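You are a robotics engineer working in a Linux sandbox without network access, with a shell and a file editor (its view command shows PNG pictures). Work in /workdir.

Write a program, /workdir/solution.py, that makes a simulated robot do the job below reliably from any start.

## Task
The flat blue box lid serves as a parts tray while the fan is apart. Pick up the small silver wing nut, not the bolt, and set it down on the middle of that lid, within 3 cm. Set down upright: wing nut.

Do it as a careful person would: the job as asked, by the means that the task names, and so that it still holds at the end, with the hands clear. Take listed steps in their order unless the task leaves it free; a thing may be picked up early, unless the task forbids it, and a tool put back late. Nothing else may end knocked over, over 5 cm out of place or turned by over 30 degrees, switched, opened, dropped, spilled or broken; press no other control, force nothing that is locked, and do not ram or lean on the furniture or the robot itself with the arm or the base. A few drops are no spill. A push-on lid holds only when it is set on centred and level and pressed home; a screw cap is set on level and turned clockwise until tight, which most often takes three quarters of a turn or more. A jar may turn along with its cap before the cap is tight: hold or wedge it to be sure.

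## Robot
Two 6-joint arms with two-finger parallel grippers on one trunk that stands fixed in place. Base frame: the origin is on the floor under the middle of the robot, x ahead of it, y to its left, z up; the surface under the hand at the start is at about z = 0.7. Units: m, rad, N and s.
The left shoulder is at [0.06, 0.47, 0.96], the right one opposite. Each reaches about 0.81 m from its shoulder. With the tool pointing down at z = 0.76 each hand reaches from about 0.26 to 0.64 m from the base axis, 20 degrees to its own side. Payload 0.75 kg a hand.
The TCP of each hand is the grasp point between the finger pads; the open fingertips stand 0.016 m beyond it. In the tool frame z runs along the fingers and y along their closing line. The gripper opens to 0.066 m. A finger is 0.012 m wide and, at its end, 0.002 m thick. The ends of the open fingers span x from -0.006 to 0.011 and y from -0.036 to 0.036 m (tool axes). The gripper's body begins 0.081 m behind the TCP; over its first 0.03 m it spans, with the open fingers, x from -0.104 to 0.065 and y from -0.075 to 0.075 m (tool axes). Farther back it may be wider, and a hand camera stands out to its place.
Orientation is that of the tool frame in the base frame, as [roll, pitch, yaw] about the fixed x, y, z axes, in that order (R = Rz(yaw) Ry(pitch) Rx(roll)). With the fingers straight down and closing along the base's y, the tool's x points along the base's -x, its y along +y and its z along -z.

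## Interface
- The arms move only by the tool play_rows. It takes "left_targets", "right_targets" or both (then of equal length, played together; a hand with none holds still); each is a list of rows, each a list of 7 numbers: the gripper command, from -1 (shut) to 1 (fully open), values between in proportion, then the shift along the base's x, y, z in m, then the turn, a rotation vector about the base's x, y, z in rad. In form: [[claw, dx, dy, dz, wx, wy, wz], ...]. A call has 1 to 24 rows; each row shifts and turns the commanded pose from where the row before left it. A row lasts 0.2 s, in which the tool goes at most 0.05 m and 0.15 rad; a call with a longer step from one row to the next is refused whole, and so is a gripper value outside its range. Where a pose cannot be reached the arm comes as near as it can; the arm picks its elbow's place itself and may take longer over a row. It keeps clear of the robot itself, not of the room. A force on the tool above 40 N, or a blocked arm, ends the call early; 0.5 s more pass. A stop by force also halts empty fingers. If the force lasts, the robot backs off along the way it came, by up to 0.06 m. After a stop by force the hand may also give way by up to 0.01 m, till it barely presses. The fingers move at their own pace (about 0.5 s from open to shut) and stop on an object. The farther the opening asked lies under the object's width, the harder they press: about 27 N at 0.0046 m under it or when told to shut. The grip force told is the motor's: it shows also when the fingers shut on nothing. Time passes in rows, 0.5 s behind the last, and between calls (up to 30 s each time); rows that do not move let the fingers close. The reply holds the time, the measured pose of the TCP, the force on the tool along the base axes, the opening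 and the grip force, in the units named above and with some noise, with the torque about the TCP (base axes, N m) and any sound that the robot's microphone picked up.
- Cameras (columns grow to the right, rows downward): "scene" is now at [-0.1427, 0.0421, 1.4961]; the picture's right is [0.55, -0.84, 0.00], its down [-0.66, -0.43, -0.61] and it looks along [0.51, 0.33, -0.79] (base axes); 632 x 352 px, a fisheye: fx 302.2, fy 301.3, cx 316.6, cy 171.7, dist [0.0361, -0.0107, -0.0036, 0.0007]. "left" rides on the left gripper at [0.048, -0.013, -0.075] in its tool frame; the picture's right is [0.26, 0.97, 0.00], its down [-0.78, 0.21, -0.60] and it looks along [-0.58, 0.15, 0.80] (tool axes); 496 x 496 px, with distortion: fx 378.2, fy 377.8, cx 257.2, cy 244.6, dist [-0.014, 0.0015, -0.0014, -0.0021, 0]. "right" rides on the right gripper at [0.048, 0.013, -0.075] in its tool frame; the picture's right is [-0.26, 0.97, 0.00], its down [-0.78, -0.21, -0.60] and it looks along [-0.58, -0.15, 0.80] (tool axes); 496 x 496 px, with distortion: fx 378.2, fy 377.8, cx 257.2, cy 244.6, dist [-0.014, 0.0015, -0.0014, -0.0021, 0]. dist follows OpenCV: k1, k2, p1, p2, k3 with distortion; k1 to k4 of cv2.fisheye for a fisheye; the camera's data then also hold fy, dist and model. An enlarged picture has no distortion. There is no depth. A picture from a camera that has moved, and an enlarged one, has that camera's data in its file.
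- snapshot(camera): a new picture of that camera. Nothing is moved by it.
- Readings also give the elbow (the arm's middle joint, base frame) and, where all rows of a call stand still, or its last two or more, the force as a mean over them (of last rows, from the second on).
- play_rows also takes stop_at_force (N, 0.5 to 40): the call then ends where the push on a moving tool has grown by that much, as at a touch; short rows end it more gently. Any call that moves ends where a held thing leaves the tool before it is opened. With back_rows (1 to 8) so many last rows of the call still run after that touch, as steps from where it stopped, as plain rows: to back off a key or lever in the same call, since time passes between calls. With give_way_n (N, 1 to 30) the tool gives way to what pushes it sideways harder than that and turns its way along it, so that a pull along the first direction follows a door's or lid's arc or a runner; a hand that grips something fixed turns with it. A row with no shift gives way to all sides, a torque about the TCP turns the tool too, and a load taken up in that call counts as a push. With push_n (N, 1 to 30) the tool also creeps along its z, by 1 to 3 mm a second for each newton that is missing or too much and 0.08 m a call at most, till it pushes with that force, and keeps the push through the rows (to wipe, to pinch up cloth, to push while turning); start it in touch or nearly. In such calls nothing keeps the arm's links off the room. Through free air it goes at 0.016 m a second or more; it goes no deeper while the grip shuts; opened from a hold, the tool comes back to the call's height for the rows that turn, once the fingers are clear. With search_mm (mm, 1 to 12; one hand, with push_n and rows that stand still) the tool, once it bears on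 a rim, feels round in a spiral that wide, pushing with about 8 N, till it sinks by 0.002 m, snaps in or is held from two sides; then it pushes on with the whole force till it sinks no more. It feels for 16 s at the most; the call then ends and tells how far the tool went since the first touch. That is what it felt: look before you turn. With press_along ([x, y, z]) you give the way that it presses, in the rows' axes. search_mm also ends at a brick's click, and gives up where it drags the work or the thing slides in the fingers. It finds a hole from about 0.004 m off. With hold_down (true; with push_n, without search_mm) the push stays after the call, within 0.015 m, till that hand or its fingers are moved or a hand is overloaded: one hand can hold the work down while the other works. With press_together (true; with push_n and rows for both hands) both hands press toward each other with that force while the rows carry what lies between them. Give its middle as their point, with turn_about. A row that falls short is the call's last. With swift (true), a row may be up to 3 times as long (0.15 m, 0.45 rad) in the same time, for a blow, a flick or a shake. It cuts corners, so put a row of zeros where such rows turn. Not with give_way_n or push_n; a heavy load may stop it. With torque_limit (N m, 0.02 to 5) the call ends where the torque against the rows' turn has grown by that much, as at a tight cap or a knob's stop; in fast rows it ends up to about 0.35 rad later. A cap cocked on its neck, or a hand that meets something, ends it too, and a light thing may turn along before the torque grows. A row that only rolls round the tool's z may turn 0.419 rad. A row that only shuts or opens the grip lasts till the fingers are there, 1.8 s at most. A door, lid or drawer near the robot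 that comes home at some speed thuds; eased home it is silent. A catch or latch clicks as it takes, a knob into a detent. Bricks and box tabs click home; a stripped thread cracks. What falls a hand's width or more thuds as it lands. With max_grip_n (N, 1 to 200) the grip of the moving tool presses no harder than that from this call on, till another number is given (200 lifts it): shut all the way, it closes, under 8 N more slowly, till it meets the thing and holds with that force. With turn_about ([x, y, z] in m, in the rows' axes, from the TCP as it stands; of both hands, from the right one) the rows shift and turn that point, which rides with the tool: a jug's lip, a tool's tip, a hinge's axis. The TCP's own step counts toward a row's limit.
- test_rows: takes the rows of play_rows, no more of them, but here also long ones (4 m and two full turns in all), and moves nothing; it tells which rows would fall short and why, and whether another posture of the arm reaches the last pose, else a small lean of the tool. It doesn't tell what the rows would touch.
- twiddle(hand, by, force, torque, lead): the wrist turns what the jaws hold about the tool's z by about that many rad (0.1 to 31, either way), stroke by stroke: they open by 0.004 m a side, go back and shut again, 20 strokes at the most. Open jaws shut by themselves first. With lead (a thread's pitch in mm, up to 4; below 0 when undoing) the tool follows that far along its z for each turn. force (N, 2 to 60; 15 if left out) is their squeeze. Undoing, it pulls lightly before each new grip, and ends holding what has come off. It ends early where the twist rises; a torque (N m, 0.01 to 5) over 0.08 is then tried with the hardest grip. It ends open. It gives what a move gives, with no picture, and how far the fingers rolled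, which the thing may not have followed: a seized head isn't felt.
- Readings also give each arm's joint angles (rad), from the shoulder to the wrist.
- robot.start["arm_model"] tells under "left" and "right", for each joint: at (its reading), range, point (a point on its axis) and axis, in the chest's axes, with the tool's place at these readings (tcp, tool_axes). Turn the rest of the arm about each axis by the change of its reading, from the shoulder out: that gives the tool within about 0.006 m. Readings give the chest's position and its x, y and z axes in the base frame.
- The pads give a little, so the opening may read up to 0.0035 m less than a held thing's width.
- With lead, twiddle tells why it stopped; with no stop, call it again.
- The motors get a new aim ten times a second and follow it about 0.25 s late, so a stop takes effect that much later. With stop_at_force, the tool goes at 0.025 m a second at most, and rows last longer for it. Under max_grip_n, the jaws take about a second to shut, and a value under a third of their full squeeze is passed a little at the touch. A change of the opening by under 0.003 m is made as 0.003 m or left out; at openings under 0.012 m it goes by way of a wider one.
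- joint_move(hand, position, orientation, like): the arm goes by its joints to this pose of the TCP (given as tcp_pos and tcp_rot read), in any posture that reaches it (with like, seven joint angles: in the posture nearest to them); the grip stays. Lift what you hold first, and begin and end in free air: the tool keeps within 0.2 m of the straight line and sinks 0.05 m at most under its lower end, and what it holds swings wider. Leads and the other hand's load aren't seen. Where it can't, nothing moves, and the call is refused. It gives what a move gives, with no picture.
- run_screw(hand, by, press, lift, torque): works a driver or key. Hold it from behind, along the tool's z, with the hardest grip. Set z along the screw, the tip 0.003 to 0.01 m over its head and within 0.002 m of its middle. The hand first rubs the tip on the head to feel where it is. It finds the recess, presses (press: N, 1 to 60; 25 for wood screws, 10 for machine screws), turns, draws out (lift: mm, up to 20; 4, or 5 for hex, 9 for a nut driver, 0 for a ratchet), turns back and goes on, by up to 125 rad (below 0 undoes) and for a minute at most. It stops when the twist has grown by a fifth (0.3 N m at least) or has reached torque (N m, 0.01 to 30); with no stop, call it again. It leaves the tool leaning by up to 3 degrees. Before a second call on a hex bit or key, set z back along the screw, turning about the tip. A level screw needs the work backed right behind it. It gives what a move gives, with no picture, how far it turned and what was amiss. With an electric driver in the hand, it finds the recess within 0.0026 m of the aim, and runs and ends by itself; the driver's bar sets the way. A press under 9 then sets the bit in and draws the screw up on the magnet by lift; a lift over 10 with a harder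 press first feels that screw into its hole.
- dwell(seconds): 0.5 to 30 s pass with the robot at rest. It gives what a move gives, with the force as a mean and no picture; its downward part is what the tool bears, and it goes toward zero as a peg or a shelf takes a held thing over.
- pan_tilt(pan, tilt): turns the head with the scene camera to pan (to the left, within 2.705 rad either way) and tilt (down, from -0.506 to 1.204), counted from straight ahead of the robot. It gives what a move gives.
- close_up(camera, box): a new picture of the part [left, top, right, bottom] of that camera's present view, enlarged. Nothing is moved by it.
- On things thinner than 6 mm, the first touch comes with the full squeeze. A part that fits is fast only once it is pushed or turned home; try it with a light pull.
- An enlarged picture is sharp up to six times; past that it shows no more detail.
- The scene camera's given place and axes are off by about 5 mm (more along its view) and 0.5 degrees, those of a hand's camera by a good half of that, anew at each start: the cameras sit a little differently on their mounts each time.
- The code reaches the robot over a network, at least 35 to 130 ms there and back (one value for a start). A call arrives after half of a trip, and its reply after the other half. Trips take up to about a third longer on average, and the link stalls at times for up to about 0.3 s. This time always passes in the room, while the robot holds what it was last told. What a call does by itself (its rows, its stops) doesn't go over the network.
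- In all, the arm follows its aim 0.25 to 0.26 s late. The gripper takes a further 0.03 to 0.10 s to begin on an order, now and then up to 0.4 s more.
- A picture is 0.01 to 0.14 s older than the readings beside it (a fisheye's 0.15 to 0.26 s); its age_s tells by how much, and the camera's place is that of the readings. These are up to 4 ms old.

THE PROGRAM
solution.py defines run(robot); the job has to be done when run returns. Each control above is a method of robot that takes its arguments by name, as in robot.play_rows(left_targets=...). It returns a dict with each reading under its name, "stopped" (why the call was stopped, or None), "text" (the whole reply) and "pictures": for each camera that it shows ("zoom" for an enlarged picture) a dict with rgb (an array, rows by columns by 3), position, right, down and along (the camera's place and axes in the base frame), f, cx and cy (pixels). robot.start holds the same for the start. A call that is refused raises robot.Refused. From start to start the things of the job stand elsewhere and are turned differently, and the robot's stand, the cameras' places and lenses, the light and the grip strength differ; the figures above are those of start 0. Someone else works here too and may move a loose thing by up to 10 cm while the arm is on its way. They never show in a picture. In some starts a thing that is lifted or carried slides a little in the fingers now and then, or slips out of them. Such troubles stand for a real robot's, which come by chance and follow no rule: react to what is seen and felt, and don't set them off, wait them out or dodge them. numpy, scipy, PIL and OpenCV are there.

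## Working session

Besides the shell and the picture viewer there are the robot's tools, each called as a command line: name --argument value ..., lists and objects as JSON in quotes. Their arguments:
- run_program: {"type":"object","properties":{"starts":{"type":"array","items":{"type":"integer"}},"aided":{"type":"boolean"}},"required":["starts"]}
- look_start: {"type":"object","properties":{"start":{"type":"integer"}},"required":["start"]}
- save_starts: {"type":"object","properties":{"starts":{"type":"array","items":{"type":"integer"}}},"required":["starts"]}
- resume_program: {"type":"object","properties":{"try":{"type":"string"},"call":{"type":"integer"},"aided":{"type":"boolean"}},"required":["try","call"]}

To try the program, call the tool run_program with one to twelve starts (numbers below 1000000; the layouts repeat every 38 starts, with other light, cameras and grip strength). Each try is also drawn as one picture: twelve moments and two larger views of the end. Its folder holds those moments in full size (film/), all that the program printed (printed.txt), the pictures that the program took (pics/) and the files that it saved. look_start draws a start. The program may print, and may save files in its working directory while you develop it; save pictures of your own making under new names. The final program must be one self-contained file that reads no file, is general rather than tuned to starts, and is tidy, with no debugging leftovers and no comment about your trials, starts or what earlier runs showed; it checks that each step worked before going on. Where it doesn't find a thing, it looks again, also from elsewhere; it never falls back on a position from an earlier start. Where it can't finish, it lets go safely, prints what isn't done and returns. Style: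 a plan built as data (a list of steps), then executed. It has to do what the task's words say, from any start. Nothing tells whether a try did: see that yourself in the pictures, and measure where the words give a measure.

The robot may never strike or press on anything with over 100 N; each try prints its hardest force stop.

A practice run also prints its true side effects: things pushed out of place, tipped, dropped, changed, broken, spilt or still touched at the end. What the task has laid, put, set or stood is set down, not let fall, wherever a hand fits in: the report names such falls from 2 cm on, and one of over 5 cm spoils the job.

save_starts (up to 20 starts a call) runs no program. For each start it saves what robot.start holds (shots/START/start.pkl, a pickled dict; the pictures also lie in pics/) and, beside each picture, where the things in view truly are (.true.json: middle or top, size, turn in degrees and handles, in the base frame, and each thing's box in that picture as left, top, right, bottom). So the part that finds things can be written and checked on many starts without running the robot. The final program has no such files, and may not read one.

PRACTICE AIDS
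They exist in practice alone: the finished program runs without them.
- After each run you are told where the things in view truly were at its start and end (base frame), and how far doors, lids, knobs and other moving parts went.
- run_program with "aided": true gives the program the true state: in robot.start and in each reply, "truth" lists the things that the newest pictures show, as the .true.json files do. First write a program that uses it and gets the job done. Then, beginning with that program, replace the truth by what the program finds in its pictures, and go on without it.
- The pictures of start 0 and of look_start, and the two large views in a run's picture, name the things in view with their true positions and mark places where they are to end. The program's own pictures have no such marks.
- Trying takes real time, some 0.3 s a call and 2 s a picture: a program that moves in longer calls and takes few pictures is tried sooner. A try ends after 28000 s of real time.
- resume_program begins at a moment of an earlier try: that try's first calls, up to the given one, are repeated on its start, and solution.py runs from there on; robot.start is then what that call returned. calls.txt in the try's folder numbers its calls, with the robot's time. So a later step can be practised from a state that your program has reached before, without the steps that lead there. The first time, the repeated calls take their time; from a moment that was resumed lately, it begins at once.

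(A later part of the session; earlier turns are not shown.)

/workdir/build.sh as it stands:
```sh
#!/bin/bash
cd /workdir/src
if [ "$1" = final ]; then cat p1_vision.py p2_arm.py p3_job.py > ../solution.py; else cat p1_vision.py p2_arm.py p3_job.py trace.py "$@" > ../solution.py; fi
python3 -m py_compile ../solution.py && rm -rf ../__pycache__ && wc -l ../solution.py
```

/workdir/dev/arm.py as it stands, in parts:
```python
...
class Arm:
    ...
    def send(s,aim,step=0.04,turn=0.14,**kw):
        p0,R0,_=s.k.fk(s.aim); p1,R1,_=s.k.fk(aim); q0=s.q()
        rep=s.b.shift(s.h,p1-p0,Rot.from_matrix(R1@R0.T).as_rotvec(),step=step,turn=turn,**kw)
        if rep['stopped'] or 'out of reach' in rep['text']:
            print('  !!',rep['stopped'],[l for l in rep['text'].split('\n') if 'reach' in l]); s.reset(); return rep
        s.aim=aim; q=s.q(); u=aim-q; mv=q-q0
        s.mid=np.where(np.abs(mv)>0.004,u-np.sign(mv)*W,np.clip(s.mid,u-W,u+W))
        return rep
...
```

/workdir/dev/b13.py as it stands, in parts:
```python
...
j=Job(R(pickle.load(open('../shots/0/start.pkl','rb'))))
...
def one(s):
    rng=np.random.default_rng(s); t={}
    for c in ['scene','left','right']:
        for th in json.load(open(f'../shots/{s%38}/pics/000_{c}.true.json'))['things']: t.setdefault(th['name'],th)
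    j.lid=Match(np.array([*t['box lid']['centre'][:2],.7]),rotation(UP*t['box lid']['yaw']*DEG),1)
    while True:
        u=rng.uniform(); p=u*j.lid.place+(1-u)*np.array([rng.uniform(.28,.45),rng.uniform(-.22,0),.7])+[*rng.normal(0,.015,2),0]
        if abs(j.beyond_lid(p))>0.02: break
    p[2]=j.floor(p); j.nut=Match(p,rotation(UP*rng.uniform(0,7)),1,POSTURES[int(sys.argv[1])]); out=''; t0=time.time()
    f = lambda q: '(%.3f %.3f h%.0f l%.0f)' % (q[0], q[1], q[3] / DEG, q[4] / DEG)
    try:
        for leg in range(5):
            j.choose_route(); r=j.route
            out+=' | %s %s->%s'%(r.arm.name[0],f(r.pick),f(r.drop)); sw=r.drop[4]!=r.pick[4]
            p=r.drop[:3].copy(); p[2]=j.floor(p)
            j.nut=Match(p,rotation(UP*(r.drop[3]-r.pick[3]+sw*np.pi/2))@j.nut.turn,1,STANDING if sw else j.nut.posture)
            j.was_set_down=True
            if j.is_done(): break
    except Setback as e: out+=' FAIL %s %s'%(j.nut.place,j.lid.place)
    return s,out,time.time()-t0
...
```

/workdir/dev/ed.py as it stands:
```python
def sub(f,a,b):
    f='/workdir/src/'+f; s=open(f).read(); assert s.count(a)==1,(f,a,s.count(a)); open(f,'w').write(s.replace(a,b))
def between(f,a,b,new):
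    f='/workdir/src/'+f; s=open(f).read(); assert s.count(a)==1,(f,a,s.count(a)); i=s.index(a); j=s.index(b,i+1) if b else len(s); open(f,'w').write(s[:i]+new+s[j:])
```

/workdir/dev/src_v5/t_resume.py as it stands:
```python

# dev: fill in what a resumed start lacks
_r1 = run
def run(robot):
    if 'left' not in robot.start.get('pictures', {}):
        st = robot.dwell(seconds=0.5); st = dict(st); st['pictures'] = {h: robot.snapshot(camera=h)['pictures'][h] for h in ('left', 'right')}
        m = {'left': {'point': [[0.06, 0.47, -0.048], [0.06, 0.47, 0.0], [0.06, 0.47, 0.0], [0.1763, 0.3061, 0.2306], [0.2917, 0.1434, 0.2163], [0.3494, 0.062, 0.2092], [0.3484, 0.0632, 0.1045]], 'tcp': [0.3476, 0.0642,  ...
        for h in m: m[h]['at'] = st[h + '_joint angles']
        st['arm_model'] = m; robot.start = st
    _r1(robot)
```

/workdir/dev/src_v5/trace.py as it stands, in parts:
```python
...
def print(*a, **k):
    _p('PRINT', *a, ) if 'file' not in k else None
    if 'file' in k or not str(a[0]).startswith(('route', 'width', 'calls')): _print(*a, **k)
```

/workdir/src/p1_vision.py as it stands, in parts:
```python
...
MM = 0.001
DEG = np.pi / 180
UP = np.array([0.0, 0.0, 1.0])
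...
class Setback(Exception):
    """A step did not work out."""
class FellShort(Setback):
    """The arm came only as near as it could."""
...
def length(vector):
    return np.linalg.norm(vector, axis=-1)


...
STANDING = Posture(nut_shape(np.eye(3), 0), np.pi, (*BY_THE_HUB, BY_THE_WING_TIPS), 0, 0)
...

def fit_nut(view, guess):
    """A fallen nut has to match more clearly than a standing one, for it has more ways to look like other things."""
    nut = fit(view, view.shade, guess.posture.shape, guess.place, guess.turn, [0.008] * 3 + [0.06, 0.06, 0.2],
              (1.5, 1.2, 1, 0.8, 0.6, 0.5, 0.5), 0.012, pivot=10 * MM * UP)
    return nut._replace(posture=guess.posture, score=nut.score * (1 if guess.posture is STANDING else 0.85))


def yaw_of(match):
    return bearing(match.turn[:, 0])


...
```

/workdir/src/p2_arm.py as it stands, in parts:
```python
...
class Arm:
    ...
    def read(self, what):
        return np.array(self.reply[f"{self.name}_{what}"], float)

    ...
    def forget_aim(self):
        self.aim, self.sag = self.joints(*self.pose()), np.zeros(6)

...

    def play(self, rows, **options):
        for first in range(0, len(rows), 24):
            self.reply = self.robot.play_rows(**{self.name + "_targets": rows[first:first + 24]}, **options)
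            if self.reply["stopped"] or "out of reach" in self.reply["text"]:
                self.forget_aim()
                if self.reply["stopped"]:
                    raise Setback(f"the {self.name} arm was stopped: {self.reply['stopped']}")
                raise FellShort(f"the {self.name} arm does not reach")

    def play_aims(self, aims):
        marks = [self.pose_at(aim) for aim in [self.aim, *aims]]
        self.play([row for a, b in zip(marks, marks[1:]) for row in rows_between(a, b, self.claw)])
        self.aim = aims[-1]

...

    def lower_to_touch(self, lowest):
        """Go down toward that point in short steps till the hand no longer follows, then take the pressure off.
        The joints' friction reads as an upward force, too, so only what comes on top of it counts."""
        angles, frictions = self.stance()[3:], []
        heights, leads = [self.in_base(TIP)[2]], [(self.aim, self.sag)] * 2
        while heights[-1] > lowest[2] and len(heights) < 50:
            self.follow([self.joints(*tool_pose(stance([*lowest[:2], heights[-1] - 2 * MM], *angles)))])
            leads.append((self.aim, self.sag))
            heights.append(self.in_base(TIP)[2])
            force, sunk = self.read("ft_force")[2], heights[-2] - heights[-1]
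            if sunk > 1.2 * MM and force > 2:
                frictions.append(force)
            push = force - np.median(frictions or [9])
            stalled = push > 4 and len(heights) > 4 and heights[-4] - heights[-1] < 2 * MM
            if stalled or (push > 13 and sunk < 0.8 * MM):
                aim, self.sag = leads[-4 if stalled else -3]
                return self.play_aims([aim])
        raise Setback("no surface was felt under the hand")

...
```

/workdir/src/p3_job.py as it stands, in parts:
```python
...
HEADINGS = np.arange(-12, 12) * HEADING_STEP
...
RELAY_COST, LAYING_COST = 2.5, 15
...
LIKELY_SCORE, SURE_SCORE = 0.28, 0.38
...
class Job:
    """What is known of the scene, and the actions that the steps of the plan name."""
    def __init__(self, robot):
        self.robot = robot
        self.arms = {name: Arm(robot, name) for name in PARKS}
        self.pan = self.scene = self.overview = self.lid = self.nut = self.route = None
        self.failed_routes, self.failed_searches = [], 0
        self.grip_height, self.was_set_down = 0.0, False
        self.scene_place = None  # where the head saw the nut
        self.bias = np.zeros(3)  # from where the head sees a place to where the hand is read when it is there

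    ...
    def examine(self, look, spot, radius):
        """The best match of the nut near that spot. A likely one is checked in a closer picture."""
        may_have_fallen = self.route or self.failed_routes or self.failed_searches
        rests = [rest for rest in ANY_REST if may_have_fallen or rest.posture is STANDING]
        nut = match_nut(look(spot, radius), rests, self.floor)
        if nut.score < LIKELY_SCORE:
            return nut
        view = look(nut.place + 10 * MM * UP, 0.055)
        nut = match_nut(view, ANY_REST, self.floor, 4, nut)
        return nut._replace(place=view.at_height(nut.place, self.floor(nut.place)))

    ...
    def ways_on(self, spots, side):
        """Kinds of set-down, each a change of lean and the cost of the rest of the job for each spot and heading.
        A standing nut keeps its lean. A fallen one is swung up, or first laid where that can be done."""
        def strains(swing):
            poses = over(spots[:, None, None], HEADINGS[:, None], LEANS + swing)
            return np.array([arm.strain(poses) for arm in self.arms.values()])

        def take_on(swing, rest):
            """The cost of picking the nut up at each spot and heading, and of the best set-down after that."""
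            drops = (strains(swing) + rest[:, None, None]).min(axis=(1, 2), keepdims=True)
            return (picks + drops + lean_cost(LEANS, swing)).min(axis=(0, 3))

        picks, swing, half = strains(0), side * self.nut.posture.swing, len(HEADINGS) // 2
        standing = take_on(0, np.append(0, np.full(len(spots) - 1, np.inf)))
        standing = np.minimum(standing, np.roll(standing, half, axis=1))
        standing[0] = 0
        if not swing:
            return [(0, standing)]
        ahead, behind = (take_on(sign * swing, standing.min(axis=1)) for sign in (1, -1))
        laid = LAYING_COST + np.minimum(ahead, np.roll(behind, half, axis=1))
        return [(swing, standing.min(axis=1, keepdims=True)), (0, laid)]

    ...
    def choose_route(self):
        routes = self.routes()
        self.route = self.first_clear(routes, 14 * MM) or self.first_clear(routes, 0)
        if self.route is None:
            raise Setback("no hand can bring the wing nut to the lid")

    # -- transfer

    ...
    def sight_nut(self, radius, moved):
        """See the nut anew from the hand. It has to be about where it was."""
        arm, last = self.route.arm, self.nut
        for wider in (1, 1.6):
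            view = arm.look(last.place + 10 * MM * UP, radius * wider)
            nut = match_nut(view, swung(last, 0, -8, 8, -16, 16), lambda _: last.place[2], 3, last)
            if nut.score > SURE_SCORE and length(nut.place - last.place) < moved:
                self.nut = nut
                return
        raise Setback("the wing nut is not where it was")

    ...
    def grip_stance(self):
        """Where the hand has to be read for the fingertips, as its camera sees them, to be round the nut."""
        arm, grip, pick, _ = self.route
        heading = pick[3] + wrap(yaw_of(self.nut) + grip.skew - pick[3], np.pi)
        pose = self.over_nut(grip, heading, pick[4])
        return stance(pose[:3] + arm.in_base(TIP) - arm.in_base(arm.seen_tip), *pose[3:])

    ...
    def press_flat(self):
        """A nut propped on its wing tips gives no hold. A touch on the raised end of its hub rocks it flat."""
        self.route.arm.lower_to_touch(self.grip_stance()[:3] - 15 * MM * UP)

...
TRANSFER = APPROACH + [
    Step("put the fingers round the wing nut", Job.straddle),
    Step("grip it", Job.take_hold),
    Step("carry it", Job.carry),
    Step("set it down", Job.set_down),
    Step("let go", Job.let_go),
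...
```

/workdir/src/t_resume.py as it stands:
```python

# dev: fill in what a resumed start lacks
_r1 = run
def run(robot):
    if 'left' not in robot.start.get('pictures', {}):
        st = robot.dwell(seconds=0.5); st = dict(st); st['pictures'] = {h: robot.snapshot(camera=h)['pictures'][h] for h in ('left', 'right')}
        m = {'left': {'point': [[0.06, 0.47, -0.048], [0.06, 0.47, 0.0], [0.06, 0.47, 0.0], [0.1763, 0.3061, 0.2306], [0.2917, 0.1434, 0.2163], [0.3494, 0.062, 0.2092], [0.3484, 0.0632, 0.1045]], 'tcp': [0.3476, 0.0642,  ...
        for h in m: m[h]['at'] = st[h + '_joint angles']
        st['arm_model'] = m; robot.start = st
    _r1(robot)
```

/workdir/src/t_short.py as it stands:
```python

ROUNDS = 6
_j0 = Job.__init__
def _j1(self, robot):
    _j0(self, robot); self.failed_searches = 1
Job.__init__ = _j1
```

```bash
cd /workdir/dev; cat > /tmp/d.py <<'EOF'
import sys; sys.argv=['x','1']
src=open('b13.py').read().split('R_=Pool')[0]
exec(src)
for s in (33,71,147):
    print(one(s)[1][:200])
    spots,sc=j.spots(); print('lid',j.lid.place,'nut',j.nut.place,yaw_of(j.nut)/DEG,len(spots))
    for side in (1,-1):
        w=j.ways_on(spots,side); laid=w[1][1]
        k=np.argsort(laid.ravel())[:6]
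        print(side,[(spots[i//24][:2].round(3).tolist(),round(HEADINGS[i%24]/DEG),laid.ravel()[i].round(1)) for i in k], np.isfinite(laid).sum())
EOF
python3 /tmp/d.py
```

```text
 | l (0.451 -0.035 h-36 l30)->(0.422 -0.021 h-30 l30) | l (0.423 -0.022 h-210 l-20)->(0.451 0.040 h-195 l-20) | l (0.452 0.039 h-195 l-15)->(0.451 0.040 h-195 l-15) | l (0.452 0.039 h-195 l-15)->(0.45
lid [0.54  0.002 0.7  ] nut [0.451 0.04  0.719] 165.0 40
1 [([0.36, 0.1], 45, np.float64(23.0)), ([0.36, 0.1], 60, np.float64(23.0)), ([0.36, 0.1], 75, np.float64(23.0)), ([0.54, 0.13], 105, np.float64(23.0)), ([0.39, 0.13], 75, np.float64(23.0)), ([0.39, 0.13], 45, np.float64(23.0))] 480
-1 [([0.39, 0.13], -135, np.float64(23.0)), ([0.39, 0.13], 30, np.float64(23.0)), ([0.39, 0.13], -105, np.float64(23.0)), ([0.39, 0.13], 45, np.float64(23.0)), ([0.39, 0.13], 15, np.float64(23.0)), ([0.39, 0.13], -120, np.float64(23.0))] 480
 | r (0.412 -0.031 h18 l10)->(0.390 -0.049 h90 l10) | r (0.390 -0.049 h-90 l0)->(0.390 -0.050 h-90 l0) | r (0.390 -0.050 h-90 l0)->(0.390 -0.050 h-90 l0) | r (0.390 -0.050 h-90 l0)->(0.390 -0.050 h-90
lid [0.54  0.002 0.7  ] nut [ 0.39  -0.05   0.719] 89.99999999999999 49
1 [([0.54, 0.13], -180, np.float64(23.0)), ([0.54, 0.13], 105, np.float64(23.0)), ([0.3, 0.04], -165, np.float64(23.0)), ([0.48, 0.07], -180, np.float64(23.0)), ([0.3, 0.01], -180, np.float64(23.0)), ([0.39, 0.13], -165, np.float64(23.0))] 685
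-1 [([0.54, 0.13], 0, np.float64(23.0)), ([0.54, 0.13], -75, np.float64(23.0)), ([0.3, 0.01], -120, np.float64(23.0)), ([0.3, 0.01], -135, np.float64(23.0)), ([0.45, 0.04], 0, np.float64(23.0)), ([0.45, 0.04], -90, np.float64(23.0))] 685
 | l (0.533 -0.007 h-67 l35)->(0.511 0.068 h-75 l35) | l (0.511 0.066 h105 l-20)->(0.510 0.099 h105 l-20) | l (0.511 0.098 h105 l-15)->(0.510 0.099 h105 l-15) | l (0.511 0.098 h105 l-15)->(0.510 0.099
lid [0.54  0.002 0.7  ] nut [0.51  0.099 0.719] 104.99999999999997 35
1 [([0.54, 0.13], 105, np.float64(23.0)), ([0.54, 0.13], -180, np.float64(23.0)), ([0.48, 0.07], 90, np.float64(23.0)), ([0.45, 0.04], -180, np.float64(23.0)), ([0.45, 0.04], 90, np.float64(23.0)), ([0.51, 0.1], -180, np.float64(23.0))] 403
-1 [([0.54, 0.13], -75, np.float64(23.0)), ([0.54, 0.13], 0, np.float64(23.0)), ([0.48, 0.07], 0, np.float64(23.0)), ([0.45, 0.04], -90, np.float64(23.0)), ([0.45, 0.04], 0, np.float64(23.0)), ([0.51, 0.07], -75, np.float64(23.0))] 403
```

```bash
cd /workdir/dev; cat > /tmp/e.py <<'EOF'
from ed import *
P1, P2, P3 = 'p1_vision.py', 'p2_arm.py', 'p3_job.py'
sub(P3, '''        laid = LAYING_COST + np.minimum(ahead, np.roll(behind, half, axis=1))
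''', '''        visits = sum(length(spots - route.pick[:3]) < 0.035 for route in self.used_routes)
        laid = LAYING_COST * np.c_[1 + visits] + np.minimum(ahead, np.roll(behind, half, axis=1))
''')
sub(P3, '''        self.failed_routes, self.failed_searches = [], 0
''', '''        self.used_routes, self.failed_routes, self.failed_searches = [], [], 0
''')
sub(P3, '''            raise Setback("no hand can bring the wing nut to the lid")
''', '''            raise Setback("no hand can bring the wing nut to the lid")
        self.used_routes.append(self.route)
''')
sub(P3, "may_have_fallen = self.route or self.failed_routes or self.failed_searches", "may_have_fallen = self.used_routes or self.failed_searches")
sub(P3, "A standing nut keeps its lean. A fallen one is swung up, or first laid where that can be done.", "A standing nut keeps its lean. A fallen one is swung up, or first laid in a new spot where that can be done.")
sub(P1, '''def fit_nut(view, guess):
    """A fallen nut has to match more clearly than a standing one, for it has more ways to look like other things."""
''', '''def credit(posture):
    """A fallen nut has to match more clearly than a standing one, for it has more ways to look like other things."""
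    return 1 if posture is STANDING else 0.85


def fit_nut(view, guess):
''')
sub(P1, "score=nut.score * (1 if guess.posture is STANDING else 0.85))", "score=nut.score * credit(guess.posture))")
sub(P3, "if nut.score > SURE_SCORE and length(nut.place - last.place) < moved:", "if nut.score > SURE_SCORE * credit(last.posture) and length(nut.place - last.place) < moved:")
EOF
PYTHONPATH=. python3 /tmp/e.py; cd ..; ./build.sh final; cd dev; sed -i 's/rng=np.random.default_rng(s); t={}/rng=np.random.default_rng(s); t={}; j.used_routes=[]/; s/range(5)/range(8)/' b13.py; python3 b13.py 1 | cut -c1-430; awk 'length>120' ../solution.py
```

```text
1068 ../solution.py
0  | r (0.346 -0.063 h6 l15)->(0.355 0.035 h45 l15) | l (0.353 0.033 h45 l-30)->(0.356 0.035 h15 l40) 1.3s
1  | l (0.354 0.012 h-10 l40)->(0.302 0.179 h-15 l-30) 0.7s
2  | r (0.289 0.044 h-68 l-30)->(0.303 0.010 h-0 l40) | l (0.303 0.010 h-90 l0)->(0.314 0.172 h-90 l0) 0.9s
33  | l (0.451 -0.035 h-36 l30)->(0.422 -0.021 h-30 l30) | l (0.423 -0.022 h-210 l-20)->(0.451 0.040 h-195 l-20) | l (0.452 0.039 h-195 l-15)->(0.451 0.040 h-195 l-15) | l (0.452 0.039 h-195 l-15)->(0.481 0.070 h-195 l-15) | l (0.482 0.069 h-195 l-15)->(0.481 0.070 h-195 l-15) | l (0.482 0.069 h-195 l-15)->(0.511 0.100 h-180 l-15) | l (0.512 0.100 h-180 l-15)->(0.511 0.100 h-180 l-15) | l (0.512 0.100 h0 l20)->(0.541 0.130 h0 
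64  | r (0.469 0.059 h34 l35)->(0.464 0.054 h75 l35) | l (0.463 0.052 h75 l-30)->(0.422 0.101 h30 l40) | l (0.423 0.100 h-60 l15)->(0.464 0.051 h-60 l15) 1.6s
71  | r (0.412 -0.031 h18 l10)->(0.390 -0.049 h90 l10) | r (0.390 -0.049 h-90 l0)->(0.420 -0.080 h-30 l0) | r (0.422 -0.081 h150 l-30)->(0.389 -0.048 h120 l40) | r (0.391 -0.047 h30 l35)->(0.542 0.004 h45 l35) 2.3s
109  | r (0.468 -0.011 h-102 l-20)->(0.420 -0.019 h-90 l-20) | r (0.420 -0.018 h-90 l-10)->(0.390 -0.049 h-90 l-10) | r (0.390 -0.049 h-90 l0)->(0.390 -0.050 h-90 l0) | r (0.390 -0.050 h-90 l0)->(0.420 -0.080 h-30 l0) | r (0.422 -0.081 h150 l-30)->(0.389 -0.048 h120 l40) | r (0.391 -0.047 h30 l35)->(0.542 0.004 h45 l35) 3.4s
147  | l (0.533 -0.007 h-67 l35)->(0.511 0.068 h-75 l35) | l (0.511 0.066 h105 l-20)->(0.510 0.099 h105 l-20) | l (0.511 0.098 h105 l-15)->(0.450 0.039 h105 l-15) | l (0.451 0.038 h105 l-15)->(0.450 0.039 h105 l-15) | l (0.451 0.038 h105 l-15)->(0.541 0.129 h120 l-15) | l (0.541 0.128 h120 l-15)->(0.541 0.129 h120 l-15) | l (0.541 0.128 h120 l-20)->(0.420 -0.021 h105 l-20) | r (0.420 -0.020 h-75 l-15)->(0.420 -0.019 h-90 l-15)
[ 0 75 80  1  1  0  1  0  2]
```

```bash
cd /workdir; ./build.sh t_resume.py t_short.py; sed -i 's/ROUNDS = 6/ROUNDS = 10/' solution.py; cat > dev/brief.sh <<'EOF'
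#!/bin/bash
for d in /workdir/runs/$1*; do echo "##### $d"; grep -E '^   route|!!|PRINT (Done|Not|DROP|width)|== (press|let go$|let go #)' $d/trace.txt | cut -c1-110 ; done
EOF
chmod +x dev/brief.sh
```

```text
1160 ../solution.py
```

resume_program --try "036_start333" --call 47 --aided true

```text
start 333: the program ran to its end; ended at 438 s after 276 calls; force stops 0; side effects: wing nut tipped; picture: runs/044_start333/film.png
truly, at the start (base frame, m): wing nut middle [0.315, -0.197, 0.71], turned 9.0 degrees; box lid middle [0.333, 0.088, 0.712], turned -116.0 degrees; bolt middle [0.4, -0.22, 0.709], turned -90.0 degrees; paint brush middle [0.51, -0.33, 0.708], turned 5.0 degrees; sponge middle [0.63, -0.165, 0.716]; washing up bowl middle [0.74, 0.09, 0.775], turned -90.0 degrees
truly, at the end (base frame, m): wing nut middle [0.346, 0.09, 0.726], turned -177.0 degrees; box lid middle [0.335, 0.094, 0.712], turned -116.0 degrees; paint brush middle [0.51, -0.33, 0.708], turned 5.0 degrees; bolt middle [0.4, -0.22, 0.709], turned -90.0 degrees; sponge middle [0.63, -0.165, 0.716]
Could not carry it: the left arm was stopped: stopped in row 1 (left hand): the held thing left the tool; the commanded pose is now the measured one.
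Not done: the wing nut was not seen to stand on the middle of the lid.
```

```bash
cd /workdir; dev/brief.sh 044; cat > src/t_graze.py <<'EOF'

# dev: bow the carry toward the robot so that the arm meets the body's limit
_carry = Job.carry
def _carry2(self):
    global AHEAD
    keep, arm = AHEAD, self.route.arm
    cf = arm.can_follow
    AHEAD = -1.2 * keep; arm.can_follow = lambda poses: True
    try: _carry(self)
    finally: AHEAD = keep; arm.can_follow = cf
TRANSFER[:] = [s._replace(action=_carry2) if s.action is _carry else s for s in TRANSFER]
EOF
./build.sh t_graze.py
```

```text
##### /workdir/runs/044_start333
   route left s0 (0.325 0.044 h-78 l0) -> (0.338 0.085 h-75 l0) 
== press the fallen wing nut flat #20
   route left s0 (0.325 0.044 h-77 l0) -> (0.338 0.085 h-75 l0) 
== press the fallen wing nut flat #45
   route left s0 (0.325 0.044 h-75 l0) -> (0.337 0.085 h-75 l0) 
== press the fallen wing nut flat #70
   route left s0 (0.325 0.044 h-71 l0) -> (0.337 0.085 h-75 l0) 
== press the fallen wing nut flat #94
   route left s0 (0.324 0.044 h-71 l0) -> (0.338 0.085 h-75 l0) 
== press the fallen wing nut flat #117
   route left s0 (0.324 0.045 h-72 l0) -> (0.338 0.085 h-75 l0) 
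== press the fallen wing nut flat #140
   route left s0 (0.324 0.045 h-71 l0) -> (0.337 0.085 h-75 l0) 
== press the fallen wing nut flat #163
   route left s0 (0.316 0.061 h111 l-20) -> (0.337 0.092 h45 l50) 
PRINT width 36.3 bias [ 4.  11.7  0. ]
!! Setback('the left arm was stopped: stopped in row 1 (left hand): the held thing left the tool; the commande
   route left s0 (0.349 0.078 h-88 l0) -> (0.339 0.089 h-90 l0) 
== press the fallen wing nut flat #228
   route left s0 (0.349 0.078 h-87 l0) -> (0.339 0.089 h-90 l0) 
== press the fallen wing nut flat #255
PRINT Not done: the wing nut was not seen to stand on the middle of the lid.
1155 ../solution.py
```

run_program --starts '[333,139,140,141]' --aided true

```text
start 333: the program ran to its end; ended at 128 s after 107 calls; force stops 0; side effects: none; picture: runs/045_start333/film.png
truly, at the start (base frame, m): wing nut middle [0.315, -0.197, 0.71], turned 9.0 degrees; box lid middle [0.333, 0.088, 0.712], turned -116.0 degrees; bolt middle [0.4, -0.22, 0.709], turned -90.0 degrees; paint brush middle [0.51, -0.33, 0.708], turned 5.0 degrees; sponge middle [0.63, -0.165, 0.716]; washing up bowl middle [0.74, 0.09, 0.775], turned -90.0 degrees
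truly, at the end (base frame, m): wing nut middle [0.329, 0.081, 0.729], turned 136.0 degrees; box lid middle [0.33, 0.085, 0.712], turned -116.0 degrees; bolt middle [0.4, -0.22, 0.709], turned -90.0 degrees; paint brush middle [0.51, -0.33, 0.708], turned 5.0 degrees; fourth rim clip of the small front guard middle [0.597, -0.523, 0.779], turned to 70.0 degrees (shut 0.0, open 70.0); sponge middle [0.63, -0.165, 0.716]
truly, parts that move: fourth rim clip of the small front guard turns from 0 (shut) to 70 (open) degrees: 70 at the start, 70 to 70 on the way, 70 at the end
Could not set it down: the right arm does not reach.
Could not set down what the hand holds: the right arm does not reach.
Could not set it down farther out: the right arm does not reach.
Could not set it down still farther out: the right arm does not reach.
Done: the wing nut stands 6 mm from the middle of the lid.

start 139: the program ran to its end; ended at 182 s after 148 calls; force stops 0; side effects: none; picture: runs/045_start139/film.png
truly, at the start (base frame, m): wing nut middle [0.268, -0.159, 0.71], turned 99.0 degrees; box lid middle [0.433, 0.089, 0.712], turned 96.0 degrees; bolt middle [0.5, -0.17, 0.709], turned -90.0 degrees; paint brush middle [0.61, -0.28, 0.708], turned 5.0 degrees; sponge middle [0.73, -0.115, 0.716]
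truly, at the end (base frame, m): wing nut middle [0.428, 0.086, 0.729], turned 97.0 degrees; box lid middle [0.428, 0.088, 0.712], turned 96.0 degrees; bolt middle [0.5, -0.17, 0.709], turned -90.0 degrees; paint brush middle [0.61, -0.28, 0.708], turned 5.0 degrees; fourth rim clip of the small front guard middle [0.697, -0.473, 0.779], turned to 70.0 degrees (shut 0.0, open 70.0)
truly, parts that move: fourth rim clip of the small front guard turns from 0 (shut) to 70 (open) degrees: 70 at the start, 70 to 70 on the way, 70 at the end
Could not come nearer: the wing nut is not where it was.
Done: the wing nut stands 2 mm from the middle of the lid.

start 140: the program ran to its end; ended at 174 s after 137 calls; force stops 0; side effects: none; picture: runs/045_start140/film.png
truly, at the start (base frame, m): box lid middle [0.463, 0.052, 0.712], turned -7.0 degrees; bolt middle [0.55, -0.17, 0.709], turned -90.0 degrees; paint brush middle [0.66, -0.28, 0.708], turned 5.0 degrees; sponge middle [0.78, -0.115, 0.716]; fourth rim clip of the small front guard middle [0.747, -0.473, 0.779], turned to 70.0 degrees (shut 0.0, open 70.0)
truly, at the end (base frame, m): wing nut middle [0.465, 0.048, 0.729], turned 105.0 degrees; box lid middle [0.47, 0.042, 0.712], turned -6.0 degrees; bolt middle [0.55, -0.17, 0.709], turned -90.0 degrees; paint brush middle [0.66, -0.28, 0.708], turned 5.0 degrees; fourth rim clip of the small front guard middle [0.747, -0.473, 0.779], turned to 70.0 degrees (shut 0.0, open 70.0)
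truly, parts that move: fourth rim clip of the small front guard turns from 0 (shut) to 70 (open) degrees: 70 at the start, 70 to 70 on the way, 70 at the end
Could not come nearer: the wing nut is not where it was.
Done: the wing nut stands 6 mm from the middle of the lid.

start 141: the program ran to its end; ended at 195 s after 153 calls; force stops 0; side effects: none; picture: runs/045_start141/film.png
truly, at the start (base frame, m): wing nut middle [0.425, -0.044, 0.71], turned 5.0 degrees; box lid middle [0.366, 0.205, 0.712], turned -3.0 degrees; bolt middle [0.5, -0.12, 0.709], turned -90.0 degrees; paint brush middle [0.61, -0.23, 0.708], turned 5.0 degrees; sponge middle [0.73, -0.065, 0.716]
truly, at the end (base frame, m): wing nut middle [0.37, 0.215, 0.729], turned 14.0 degrees; box lid middle [0.364, 0.211, 0.712], turned -3.0 degrees; fourth rim clip of the small front guard middle [0.697, -0.423, 0.779], turned to 70.0 degrees (shut 0.0, open 70.0); paint brush middle [0.61, -0.23, 0.708], turned 5.0 degrees; bolt middle [0.5, -0.12, 0.709], turned -90.0 degrees
truly, parts that move: fourth rim clip of the small front guard turns from 0 (shut) to 70 (open) degrees: 70 at the start, 70 to 70 on the way, 70 at the end
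Could not hover over the wing nut: the wing nut is not where it was.
Done: the wing nut stands 5 mm from the middle of the lid.
```

```bash
cd /workdir; sed -n '/== press the fallen wing nut flat #20/,/== clear the view/p' runs/044_start333/trace.txt | cut -c1-130 | head -90; echo ...; sed -n '/== grip it/,/== clear the view/p' runs/044_start333/trace.txt | cut -c1-150; echo; echo GRAZE; sed -n '/== carry it/,/== clear the view/p' runs/045_start333/trace.txt | cut -c1-260 | head -60
```

```text
== press the fallen wing nut flat #20
      #21 l n2 tip [322.2  49.3  40.3] w 6.6 F [-8.8 14.1  3.5] t 90.2  
      #22 l n2 tip [320.3  52.8  36.9] w 6.6 F [ 2.  -3.5  4.2] t 91.1  
      #23 l n2 tip [320.2  51.   36.7] w 6.6 F [-7.7 12.   5.7] t 92.1  
      #24 l n2 tip [320.9  50.6  34.2] w 6.6 F [-9.9 13.7  5.9] t 93.1  
      #25 l n2 tip [321.6  49.6  33.8] w 6.6 F [-10.   14.2   5.3] t 94.0  
                     true wing nut [0.32, 0.053, 0.725] -166.0 110
      #26 l n2 tip [321.5  49.3  33.8] w 6.6 F [ 0.6 -1.5  7.8] t 95.0  
                     true wing nut [0.32, 0.053, 0.725] -166.0 108
      #27 l n2 tip [322.4  49.4  33.6] w 6.6 F [ 4.  -7.9  9.2] t 96.0  
      #28 l n1 tip [322.1  49.4  34.5] w 6.6 F [-7.1  9.5  4.8] t 96.8  
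                     true wing nut [0.32, 0.053, 0.725] -166.0 114
== withdraw #28
      #29 l n7 tip [321.9  49.2  92. ] w 6.6 F [-1.4  0.4 -8.5] t 98.8  
== clear the view #29
...
== grip it #204
      #205 l n1 tip [319.9  72.3  22.7] w 36.3 F [ 1.9 -6.2  4.8] t 345.0  
                     true wing nut [0.315, 0.057, 0.726] -151.0 91
                     true box lid [0.335, 0.092, 0.712] -116.0 0
PRINT width 36.3 bias [ 4.  11.7  0. ]
== carry it #205
      #206 test every row is in reach
      #207 l n3 tip [319.1  71.9  41.8] w 36.3 F [  7.  -11.8 -10.4] t 346.3  
                     true wing nut [0.315, 0.057, 0.745] -151.0 91
      #208 l n5 tip [342.6  72.9  45.3] w 37.5 F [-10.3  12.    4.3] t 347.8  
                     true wing nut [0.347, 0.072, 0.731] -167.0 59
      #209 l n2 tip [343.1  73.2  45.4] w 0.0 F [ 2.8 -3.2  0.6] t 348.8 stopped in row 1 (left hand): the held thing left the tool; the commanded pos
                     true wing nut [0.345, 0.088, 0.725] -177.0 114
!! Setback('the left arm was stopped: stopped in row 1 (left hand): the held thing left the tool; the commanded pose is now the measured one')
PRINT Could not carry it: the left arm was stopped: stopped in row 1 (left hand): the held thing left the tool; the commanded pose is now the measured
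== note the route that failed #209
== set down what the hand holds #209
== set it down farther out #209
== set it down still farther out #209
== let go and back off #209
      #210 l n1 tip [342.8  72.7  45.4] w 52.2 F [ 2.  -1.9  0.1] t 349.9  
      #211 l n7 tip [342.6  72.1  99.8] w 52.2 F [-0.1  0.5 -9.5] t 351.9  
== clear the view #211

GRAZE
== carry it #32
      #33 r n3 tip [ 314.4 -205.1   43.9] w 12.0 F [11.   8.6 -9.6] t 34.7  
                     true wing nut [0.315, -0.198, 0.75] 9.0 1
      #34 r n5 tip [ 300.5 -173.1   43.6] w 12.0 F [-11.1 -12.2   2.9] t 36.3  
                     true wing nut [0.298, -0.164, 0.749] 36.0 2
      #35 r n5 tip [ 289.3 -135.5   44. ] w 12.0 F [ -9.9 -15.5   3.4] t 37.8  
                     true wing nut [0.284, -0.126, 0.749] 63.0 1
      #36 r n5 tip [291.4 -99.3  43.4] w 12.0 F [ -8.1 -17.8   4.1] t 39.4  
                     true wing nut [0.284, -0.09, 0.748] 90.0 1
      #37 r n5 tip [294.7 -63.4  44. ] w 12.0 F [-3.5 -9.   3.7] t 41.0  
                     true wing nut [0.286, -0.054, 0.749] 117.0 2
      #38 r n6 tip [296.  -44.7  44.5] w 12.0 F [ -5.2 -14.8   5.1] t 42.5  ["right hand out of reach, approached as far as the arm can: row 5 (row 5: the arm would meet the robot's body; short by 0.007 m and 0.087 rad)"]
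                     true wing nut [0.287, -0.036, 0.75] 132.0 2
      #39 r n7 tip [299.2 -40.4  44.5] w 12.0 F [3.4 1.5 0.1] t 43.5  ["right hand out of reach, approached as far as the arm can: row 2 (row 2: the arm would meet the robot's body; short by 0.005 m and 0.07 rad)"]
                     true wing nut [0.29, -0.032, 0.75] 134.0 3
      #40 r n13 tip [299.7 -40.2  44.9] w 12.0 F [ 1.5 -4.5 -0.4] t 44.3  ["right hand out of reach, approached as far as the arm can: row 1 (row 1: the arm would meet the robot's body; short by 0.008 m and 0.017 rad)"]
                     true wing nut [0.29, -0.031, 0.75] 134.0 3
      #41 r n15 tip [299.9 -40.2  45.2] w 12.0 F [ 1.8 -4.  -1.7] t 45.0  ["right hand out of reach, approached as far as the arm can: row 1 (row 1: the arm would meet the robot's body; short by 0.008 m and 0.017 rad)"]
                     true wing nut [0.29, -0.031, 0.751] 134.0 3
== set it down #41
      #42 r n2 tip [300.  -40.1  45.4] w 12.0 F [ 2.3 -2.8 -0.9] t 45.9  ["right hand out of reach, approached as far as the arm can: row 1 (row 1: the arm would meet the robot's body; short by 0.008 m and 0.017 rad)"]
                     true wing nut [0.291, -0.031, 0.751] 134.0 3
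!! FellShort('the right arm does not reach')
PRINT Could not set it down: the right arm does not reach.
== note the route that failed #42
== set down what the hand holds #42
      #43 r n2 tip [300.  -40.   45.5] w 12.0 F [ 2.4 -3.7 -1.5] t 46.6  ["right hand out of reach, approached as far as the arm can: row 1 (row 1: the arm would meet the robot's body; short by 0.009 m and 0.017 rad)"]
!! FellShort('the right arm does not reach')
PRINT Could not set down what the hand holds: the right arm does not reach.
== set it down farther out #43
      #44 r n2 tip [300.  -39.9  45.5] w 12.0 F [ 2.2 -3.2 -0.8] t 47.4  ["right hand out of reach, approached as far as the arm can: row 1 (row 1: the arm would meet the robot's body; short by 0.008 m and 0.017 rad)"]
      #45 r n2 tip [300.1 -39.9  45.6] w 12.0 F [ 2.6 -2.7 -1.5] t 48.2  ["right hand out of reach, approached as far as the arm can: row 1 (row 1: the arm would meet the robot's body; short by 0.008 m and 0.017 rad)"]
!! FellShort('the right arm does not reach')
PRINT Could not set it down farther out: the right arm does not reach.
== set it down still farther out #45
      #46 r n2 tip [300.2 -39.8  45.7] w 12.0 F [ 3.9 -2.4 -1.3] t 49.0  ["right hand out of reach, approached as far as the arm can: row 1 (row 1: the arm would meet the robot's body; short by 0.008 m and 0.017 rad)"]
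      #47 r n2 tip [300.2 -39.8  45.7] w 12.0 F [ 2.3 -1.7 -1.1] t 49.7  ["right hand out of reach, approached as far as the arm can: row 1 (row 1: the arm would meet the robot's body; short by 0.008 m and 0.017 rad)"]
!! FellShort('the right arm does not reach')
PRINT Could not set it down still farther out: the right arm does not reach.
== let go and back off #47
      #48 r n1 tip [300.2 -39.7  45.7] w 30.0 F [ 3.8  0.6 -2. ] t 50.7  
                     true wing nut [0.291, -0.03, 0.729] 136.0 0
      #49 r n5 tip [296.8 -37.5 101.7] w 30.0 F [-1.2 -4.5 -8.3] t 52.2  
== clear the view #49
== carry it #77
      #78 l n3 tip [290.2 -22.3  35.1] w 12.0 F [  6.5 -16.7  -8.6] t 91.5  
                     true wing nut [0.287, -0.03, 0.745] 136.0 5
      #79 l n2 tip [293.3 -24.4  40.4] w 12.0 F [ -0.4   0.  -10. ] t 92.5  
                     true wing nut [0.29, -0.032, 0.75] 136.0 5
      #80 l n2 tip [300.  -24.1  41.3] w 12.0 F [-6.3 13.2  2.1] t 93.5  
                     true wing nut [0.296, -0.032, 0.751] 136.0 4
      #81 l n3 tip [279.5   3.4  42.6] w 12.0 F [  8.1 -17.2  -9.1] t 94.6  
                     true wing nut [0.276, -0.004, 0.752] 135.0 5
      #82 l n3 tip [287.7  33.5  42.1] w 12.0 F [  7.3 -16.7  -9.5] t 95.8  
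                     true wing nut [0.284, 0.026, 0.752] 134.0 4
      #83 l n3 tip [296.9  62.9  42.1] w 12.0 F [  6.9 -14.9  -9.2] t 96.9  
                     true wing nut [0.293, 0.055, 0.751] 133.0 4
      #84 l n4 tip [334.8  94.   40.3] w 12.0 F [  9.6 -13.8  -8.8] t 98.3  
                     true wing nut [0.332, 0.086, 0.749] 132.0 4
== set it down #84
```

```bash
cd /workdir/dev; cat > /tmp/e.py <<'EOF'
from ed import *
P1, P2, P3 = 'p1_vision.py', 'p2_arm.py', 'p3_job.py'
between(P2, '    def play(self, rows, **options):', '    def play_aims(self, aims):', '''    def send(self, rows):
        self.reply = self.robot.play_rows(**{self.name + "_targets": rows})

    def play(self, rows):
        """Where the arm falls short, it draws up and away from the robot's body, so that it is free to move again."""
        for first in range(0, len(rows), 24):
            self.send(rows[first:first + 24])
            if self.reply["stopped"]:
                self.forget_aim()
                raise Setback(f"the {self.name} arm was stopped: {self.reply['stopped']}")
            if "out of reach" in self.reply["text"]:
                self.send([[self.claw, 0, 0, 10 * MM, 0, 0, 0], [self.claw, 15 * MM, 0, 0, 0, 0, 0]])
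                self.forget_aim()
                raise FellShort(f"the {self.name} arm does not reach")

''')
sub(P2, 'def lower_to_touch(self, lowest):', 'def lower_to_touch(self, lowest, firmly=4):')
sub(P2, '''        """Go down toward that point in short steps till the hand no longer follows, then take the pressure off.
        The joints' friction reads as an upward force, too, so only what comes on top of it counts."""''',
'''        """Go down toward that point in short steps till the hand stalls under so many newtons, then take the
        pressure off. The joints' friction reads as an upward force, too, so only what comes on top of it counts."""''')
sub(P2, 'stalled = push > 4 and', 'stalled = push > firmly and')
sub(P2, '(push > 13 and sunk', '(push > firmly + 9 and sunk')
sub(P3, '''A touch on the raised end of its hub rocks it flat."""
        self.route.arm.lower_to_touch(self.grip_stance()[:3] - 15 * MM * UP)''', '''A push on the raised end of its hub rocks it flat."""
        self.route.arm.lower_to_touch(self.grip_stance()[:3] - 20 * MM * UP, firmly=11)''')
EOF
PYTHONPATH=. python3 /tmp/e.py; cd ..; grep -n "\.play(" src/*.py; ./build.sh t_resume.py t_short.py; sed -i 's/ROUNDS = 6/ROUNDS = 10/' solution.py
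```

```text
src/p2_arm.py:173:        self.play([row for a, b in zip(marks, marks[1:]) for row in rows_between(a, b, self.claw)])
src/p2_arm.py:227:        self.play([[self.claw, 0, 0, 0, 0, 0, 0]])
1166 ../solution.py
```

resume_program --try "036_start333" --call 47 --aided true

```text
start 333: the program ran to its end; ended at 231 s after 138 calls; force stops 0; side effects: none; picture: runs/046_start333/film.png
truly, at the start (base frame, m): wing nut middle [0.315, -0.197, 0.71], turned 9.0 degrees; box lid middle [0.333, 0.088, 0.712], turned -116.0 degrees; bolt middle [0.4, -0.22, 0.709], turned -90.0 degrees; paint brush middle [0.51, -0.33, 0.708], turned 5.0 degrees; sponge middle [0.63, -0.165, 0.716]; washing up bowl middle [0.74, 0.09, 0.775], turned -90.0 degrees
truly, at the end (base frame, m): wing nut middle [0.347, 0.081, 0.729], turned 132.0 degrees; box lid middle [0.334, 0.088, 0.712], turned -116.0 degrees; paint brush middle [0.51, -0.33, 0.708], turned 5.0 degrees; bolt middle [0.4, -0.22, 0.709], turned -90.0 degrees; sponge middle [0.63, -0.165, 0.716]
truly, parts that move: fourth rim clip of the small front guard turns from 0 (shut) to 70 (open) degrees: 70 at the start, 70 to 70 on the way, 70 at the end
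Done: the wing nut stands 13 mm from the middle of the lid.
```

```bash
cd /workdir; dev/brief.sh 046; sed -n '/== press the fallen/,/== clear the view/p' runs/046_start333/trace.txt | cut -c1-130 | head -70; ./build.sh t_graze.py
```

```text
##### /workdir/runs/046_start333
   route left s0 (0.325 0.044 h-78 l0) -> (0.338 0.085 h-75 l0) 
== press the fallen wing nut flat #20
   route left s0 (0.324 0.047 h-77 l0) -> (0.337 0.086 h-75 l0) 
== press the fallen wing nut flat #48
   route left s0 (0.318 0.058 h-75 l40) -> (0.338 0.088 h-135 l-30) 
PRINT width 36.6 bias [13.7 12.2  0. ]
== let go #128
PRINT Done: the wing nut stands 13 mm from the middle of the lid.
== press the fallen wing nut flat #20
      #21 l n2 tip [322.4  51.3  40.2] w 6.6 F [-8.3 13.4  4.7] t 86.5  
      #22 l n2 tip [321.8  49.7  38.9] w 6.6 F [-9.6 15.7  6.1] t 87.5  
      #23 l n2 tip [320.   52.5  36. ] w 6.6 F [ 1.5 -2.3  4. ] t 88.5  
      #24 l n2 tip [321.8  49.5  35.7] w 6.6 F [-5.8 11.7  4.5] t 89.5  
      #25 l n2 tip [321.5  49.7  33.6] w 6.6 F [  7.6 -16.2   7. ] t 90.5  
                     true wing nut [0.32, 0.053, 0.725] -166.0 110
      #26 l n2 tip [321.5  49.5  33.5] w 6.6 F [ 2.2 -7.1  8.8] t 91.5  
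                     true wing nut [0.32, 0.053, 0.725] -166.0 109
      #27 l n2 tip [321.4  49.9  33.6] w 6.6 F [ 0.7 -2.4  9.7] t 92.4  
                     true wing nut [0.32, 0.053, 0.725] -166.0 110
      #28 l n2 tip [321.4  50.   33.6] w 6.6 F [  6.7 -12.   11.1] t 93.4  
      #29 l n2 tip [322.1  50.7  33.7] w 6.6 F [ 0.1 -4.1 13. ] t 94.5  
                     true wing nut [0.32, 0.053, 0.725] -166.0 112
      #30 l n2 tip [321.4  50.8  33.8] w 6.6 F [  6.  -13.5  14.4] t 95.4  
                     true wing nut [0.32, 0.053, 0.725] -166.0 113
      #31 l n2 tip [321.4  50.6  33.7] w 6.9 F [ 0.7 -0.5 15.9] t 96.4  
                     true wing nut [0.32, 0.053, 0.725] -165.0 111
      #32 l n2 tip [321.6  50.1  33.6] w 6.6 F [ 4.  -7.9 16.5] t 97.4  
                     true wing nut [0.32, 0.053, 0.725] -165.0 109
      #33 l n1 tip [321.6  50.7  33.7] w 6.6 F [ 1.7 -5.8 12.8] t 98.2  
                     true wing nut [0.32, 0.054, 0.725] -166.0 112
== withdraw #33
      #34 l n7 tip [318.7  57.4  80.6] w 6.6 F [-0.5  0.1 -8.9] t 100.1  
                     true wing nut [0.319, 0.057, 0.725] -165.0 114
                     true box lid [0.333, 0.089, 0.712] -116.0 0
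== clear the view #34
== press the fallen wing nut flat #48
      #49 l n2 tip [320.2  53.9  41.5] w 6.6 F [-10.4  13.9   4.8] t 123.4  
      #50 l n2 tip [319.7  57.1  37.9] w 6.6 F [ 2.  -4.4  4.8] t 124.4  
      #51 l n2 tip [320.4  52.6  36.7] w 6.6 F [-4.2  6.9  4.5] t 125.5  
      #52 l n2 tip [320.2  56.1  33.9] w 6.6 F [ 4.3 -8.4  5.4] t 126.5  
                     true wing nut [0.319, 0.057, 0.725] -165.0 113
      #53 l n2 tip [320.9  54.2  33.4] w 6.6 F [-8.5 13.4  4.5] t 127.5  
                     true wing nut [0.319, 0.056, 0.725] -165.0 105
      #54 l n2 tip [321.2  53.1  33.1] w 6.9 F [  6.9 -11.1   6.7] t 128.5  
                     true wing nut [0.319, 0.056, 0.725] -165.0 101
      #55 l n2 tip [319.8  54.6  31.9] w 6.6 F [ 5.5 -8.   7.3] t 129.4  
                     true wing nut [0.318, 0.056, 0.726] -166.0 90
                     true box lid [0.332, 0.09, 0.712] -116.0 0
      #56 l n2 tip [319.   56.   31.6] w 6.6 F [-7.1  8.4 11.2] t 130.4  
                     true wing nut [0.317, 0.058, 0.726] -165.0 90
      #57 l n2 tip [321.3  56.2  31.4] w 7.2 F [-9.2 16.1 13.2] t 131.4  
                     true wing nut [0.319, 0.058, 0.726] -165.0 89
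      #58 l n2 tip [322.2  56.1  30.9] w 7.5 F [-0.8  5.3 17.6] t 132.3  
                     true wing nut [0.32, 0.057, 0.726] -165.0 89
      #59 l n1 tip [321.9  56.2  31. ] w 7.5 F [ 3.3 -3.2  9.1] t 133.1  
                     true wing nut [0.319, 0.057, 0.726] -165.0 90
== withdraw #59
      #60 l n7 tip [316.3  59.   83.4] w 6.6 F [-1.5 -0.4 -8.6] t 135.1  
                     true wing nut [0.317, 0.058, 0.726] -165.0 90
== clear the view #60
1161 ../solution.py
```

run_program --starts '[333]' --aided true

```text
start 333: the program ran to its end; ended at 85 s after 69 calls; force stops 0; side effects: none; picture: runs/047_start333/film.png
truly, at the start (base frame, m): wing nut middle [0.315, -0.197, 0.71], turned 9.0 degrees; box lid middle [0.333, 0.088, 0.712], turned -116.0 degrees; bolt middle [0.4, -0.22, 0.709], turned -90.0 degrees; paint brush middle [0.51, -0.33, 0.708], turned 5.0 degrees; sponge middle [0.63, -0.165, 0.716]; washing up bowl middle [0.74, 0.09, 0.775], turned -90.0 degrees
truly, at the end (base frame, m): wing nut middle [0.335, 0.078, 0.729], turned -141.0 degrees; box lid middle [0.337, 0.084, 0.712], turned -116.0 degrees; paint brush middle [0.51, -0.33, 0.708], turned 5.0 degrees; bolt middle [0.4, -0.22, 0.709], turned -90.0 degrees; fourth rim clip of the small front guard middle [0.597, -0.523, 0.779], turned to 70.0 degrees (shut 0.0, open 70.0); sponge middle [0.63, -0.165, 0.716]
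truly, parts that move: fourth rim clip of the small front guard turns from 0 (shut) to 70 (open) degrees: 70 at the start, 70 to 70 on the way, 70 at the end
Done: the wing nut stands 7 mm from the middle of the lid.
```

```bash
cd /workdir; sed -n '/== carry it/,/== clear the view/p' runs/047_start333/trace.txt | cut -c1-260 | grep -v true | head -70
```

```text
== carry it #33
      #34 r n4 tip [ 317.4 -211.3   44.3] w 11.7 F [ 10.5  10.  -10.5] t 34.9  
      #35 r n5 tip [ 302.7 -177.6   44. ] w 11.7 F [-11.3 -12.7   3.3] t 36.5  
      #36 r n5 tip [ 291.7 -140.3   43.1] w 11.7 F [-10.1 -15.3   4.7] t 38.0  
      #37 r n5 tip [ 294.3 -105.8   44.4] w 11.7 F [ -9.2 -17.7   4.6] t 39.6  
      #38 r n5 tip [295.8 -69.1  44.3] w 11.7 F [ -7.5 -16.4   5.9] t 41.1  
      #39 r n6 tip [299.1 -47.   44.3] w 11.7 F [ -6.4 -17.2   5. ] t 42.7  ["right hand out of reach, approached as far as the arm can: row 5 (row 5: the arm would meet the robot's body; short by 0.004 m and 0.052 rad)"]
      #40 r n2 tip [311.8 -43.4  52.6] w 11.7 F [ -7.2 -19.7   3.5] t 43.7  
      #41 r n7 tip [316.7 -26.2  45.7] w 11.7 F [13.2 20.6 -4.6] t 45.2  ["right hand out of reach, approached as far as the arm can: row 5 (row 5: the arm would meet the robot's body; short by 0.005 m and 0.087 rad)"]
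      #42 r n2 tip [321.3 -25.5  53. ] w 11.7 F [-3.1 -9.1 -4.1] t 46.2  
      #43 r n10 tip [323.6  -3.8  53. ] w 11.7 F [ 6.4 11.6  2.4] t 47.8  ["right hand out of reach, approached as far as the arm can: row 5 (row 5: the arm would meet the robot's body; short by 0.006 m and 0.087 rad)"]
      #44 r n2 tip [332.9  -7.6  56.1] w 11.7 F [ -6.1 -15.2  -0.5] t 48.8  
      #45 r n11 tip [339.2  72.6  39.5] w 11.7 F [ -8.9 -19.2   5. ] t 51.6  
== set it down #45
      #46 r n2 tip [337.7  74.1  38.1] w 11.7 F [ -9.6 -22.4   4.5] t 52.6  
      #47 r n2 tip [338.6  71.1  34.4] w 11.7 F [-1.7 -4.6  3. ] t 53.6  
      #48 r n2 tip [337.6  73.4  32.9] w 11.7 F [ -8.3 -20.5   5.3] t 54.5  
      #49 r n2 tip [336.5  73.8  30.4] w 11.7 F [-2.4 -3.8  3.9] t 55.6  
      #50 r n2 tip [339.1  73.5  29.9] w 11.7 F [-10.4 -19.7   6.4] t 56.6  
      #51 r n2 tip [337.2  75.   29.7] w 11.7 F [-4.  -9.9  5.2] t 57.5  
      #52 r n2 tip [337.8  73.1  25.9] w 11.7 F [-11.3 -21.6   6. ] t 58.5  
      #53 r n2 tip [337.   72.6  23.7] w 11.7 F [ 0.9 -1.6  4.5] t 59.5  
      #54 r n2 tip [337.3  76.   22.3] w 11.7 F [-10.3 -21.3   5.3] t 60.4  
      #55 r n2 tip [337.9  71.6  17.4] w 11.7 F [10.3 24.5 -9. ] t 61.4  
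      #56 r n2 tip [338.9  75.5  19.8] w 11.7 F [ -8.7 -22.5   5.6] t 62.5  
      #57 r n2 tip [337.1  73.1  17.8] w 11.7 F [ 5.3 10.4  4.7] t 63.5  
      #58 r n2 tip [336.9  73.   17.7] w 11.7 F [ -9.7 -18.7   8.5] t 64.4  
      #59 r n2 tip [338.1  74.9  17.7] w 11.7 F [-11.  -20.9   9.1] t 65.5  
      #60 r n2 tip [338.6  75.1  17.6] w 11.7 F [ 5.4 12.7  9.1] t 66.4  
      #61 r n1 tip [338.3  75.   17.5] w 11.7 F [ 9.5 18.4  2.1] t 67.2  
== let go #61
      #62 r n1 tip [335.9  75.7  18. ] w 29.4 F [ 5.6 13.3  4.7] t 68.2  
== withdraw #62
      #63 r n6 tip [336.9  75.4  73.4] w 29.7 F [-1.6 -3.6 -8.8] t 70.0  
== clear the view #63
```

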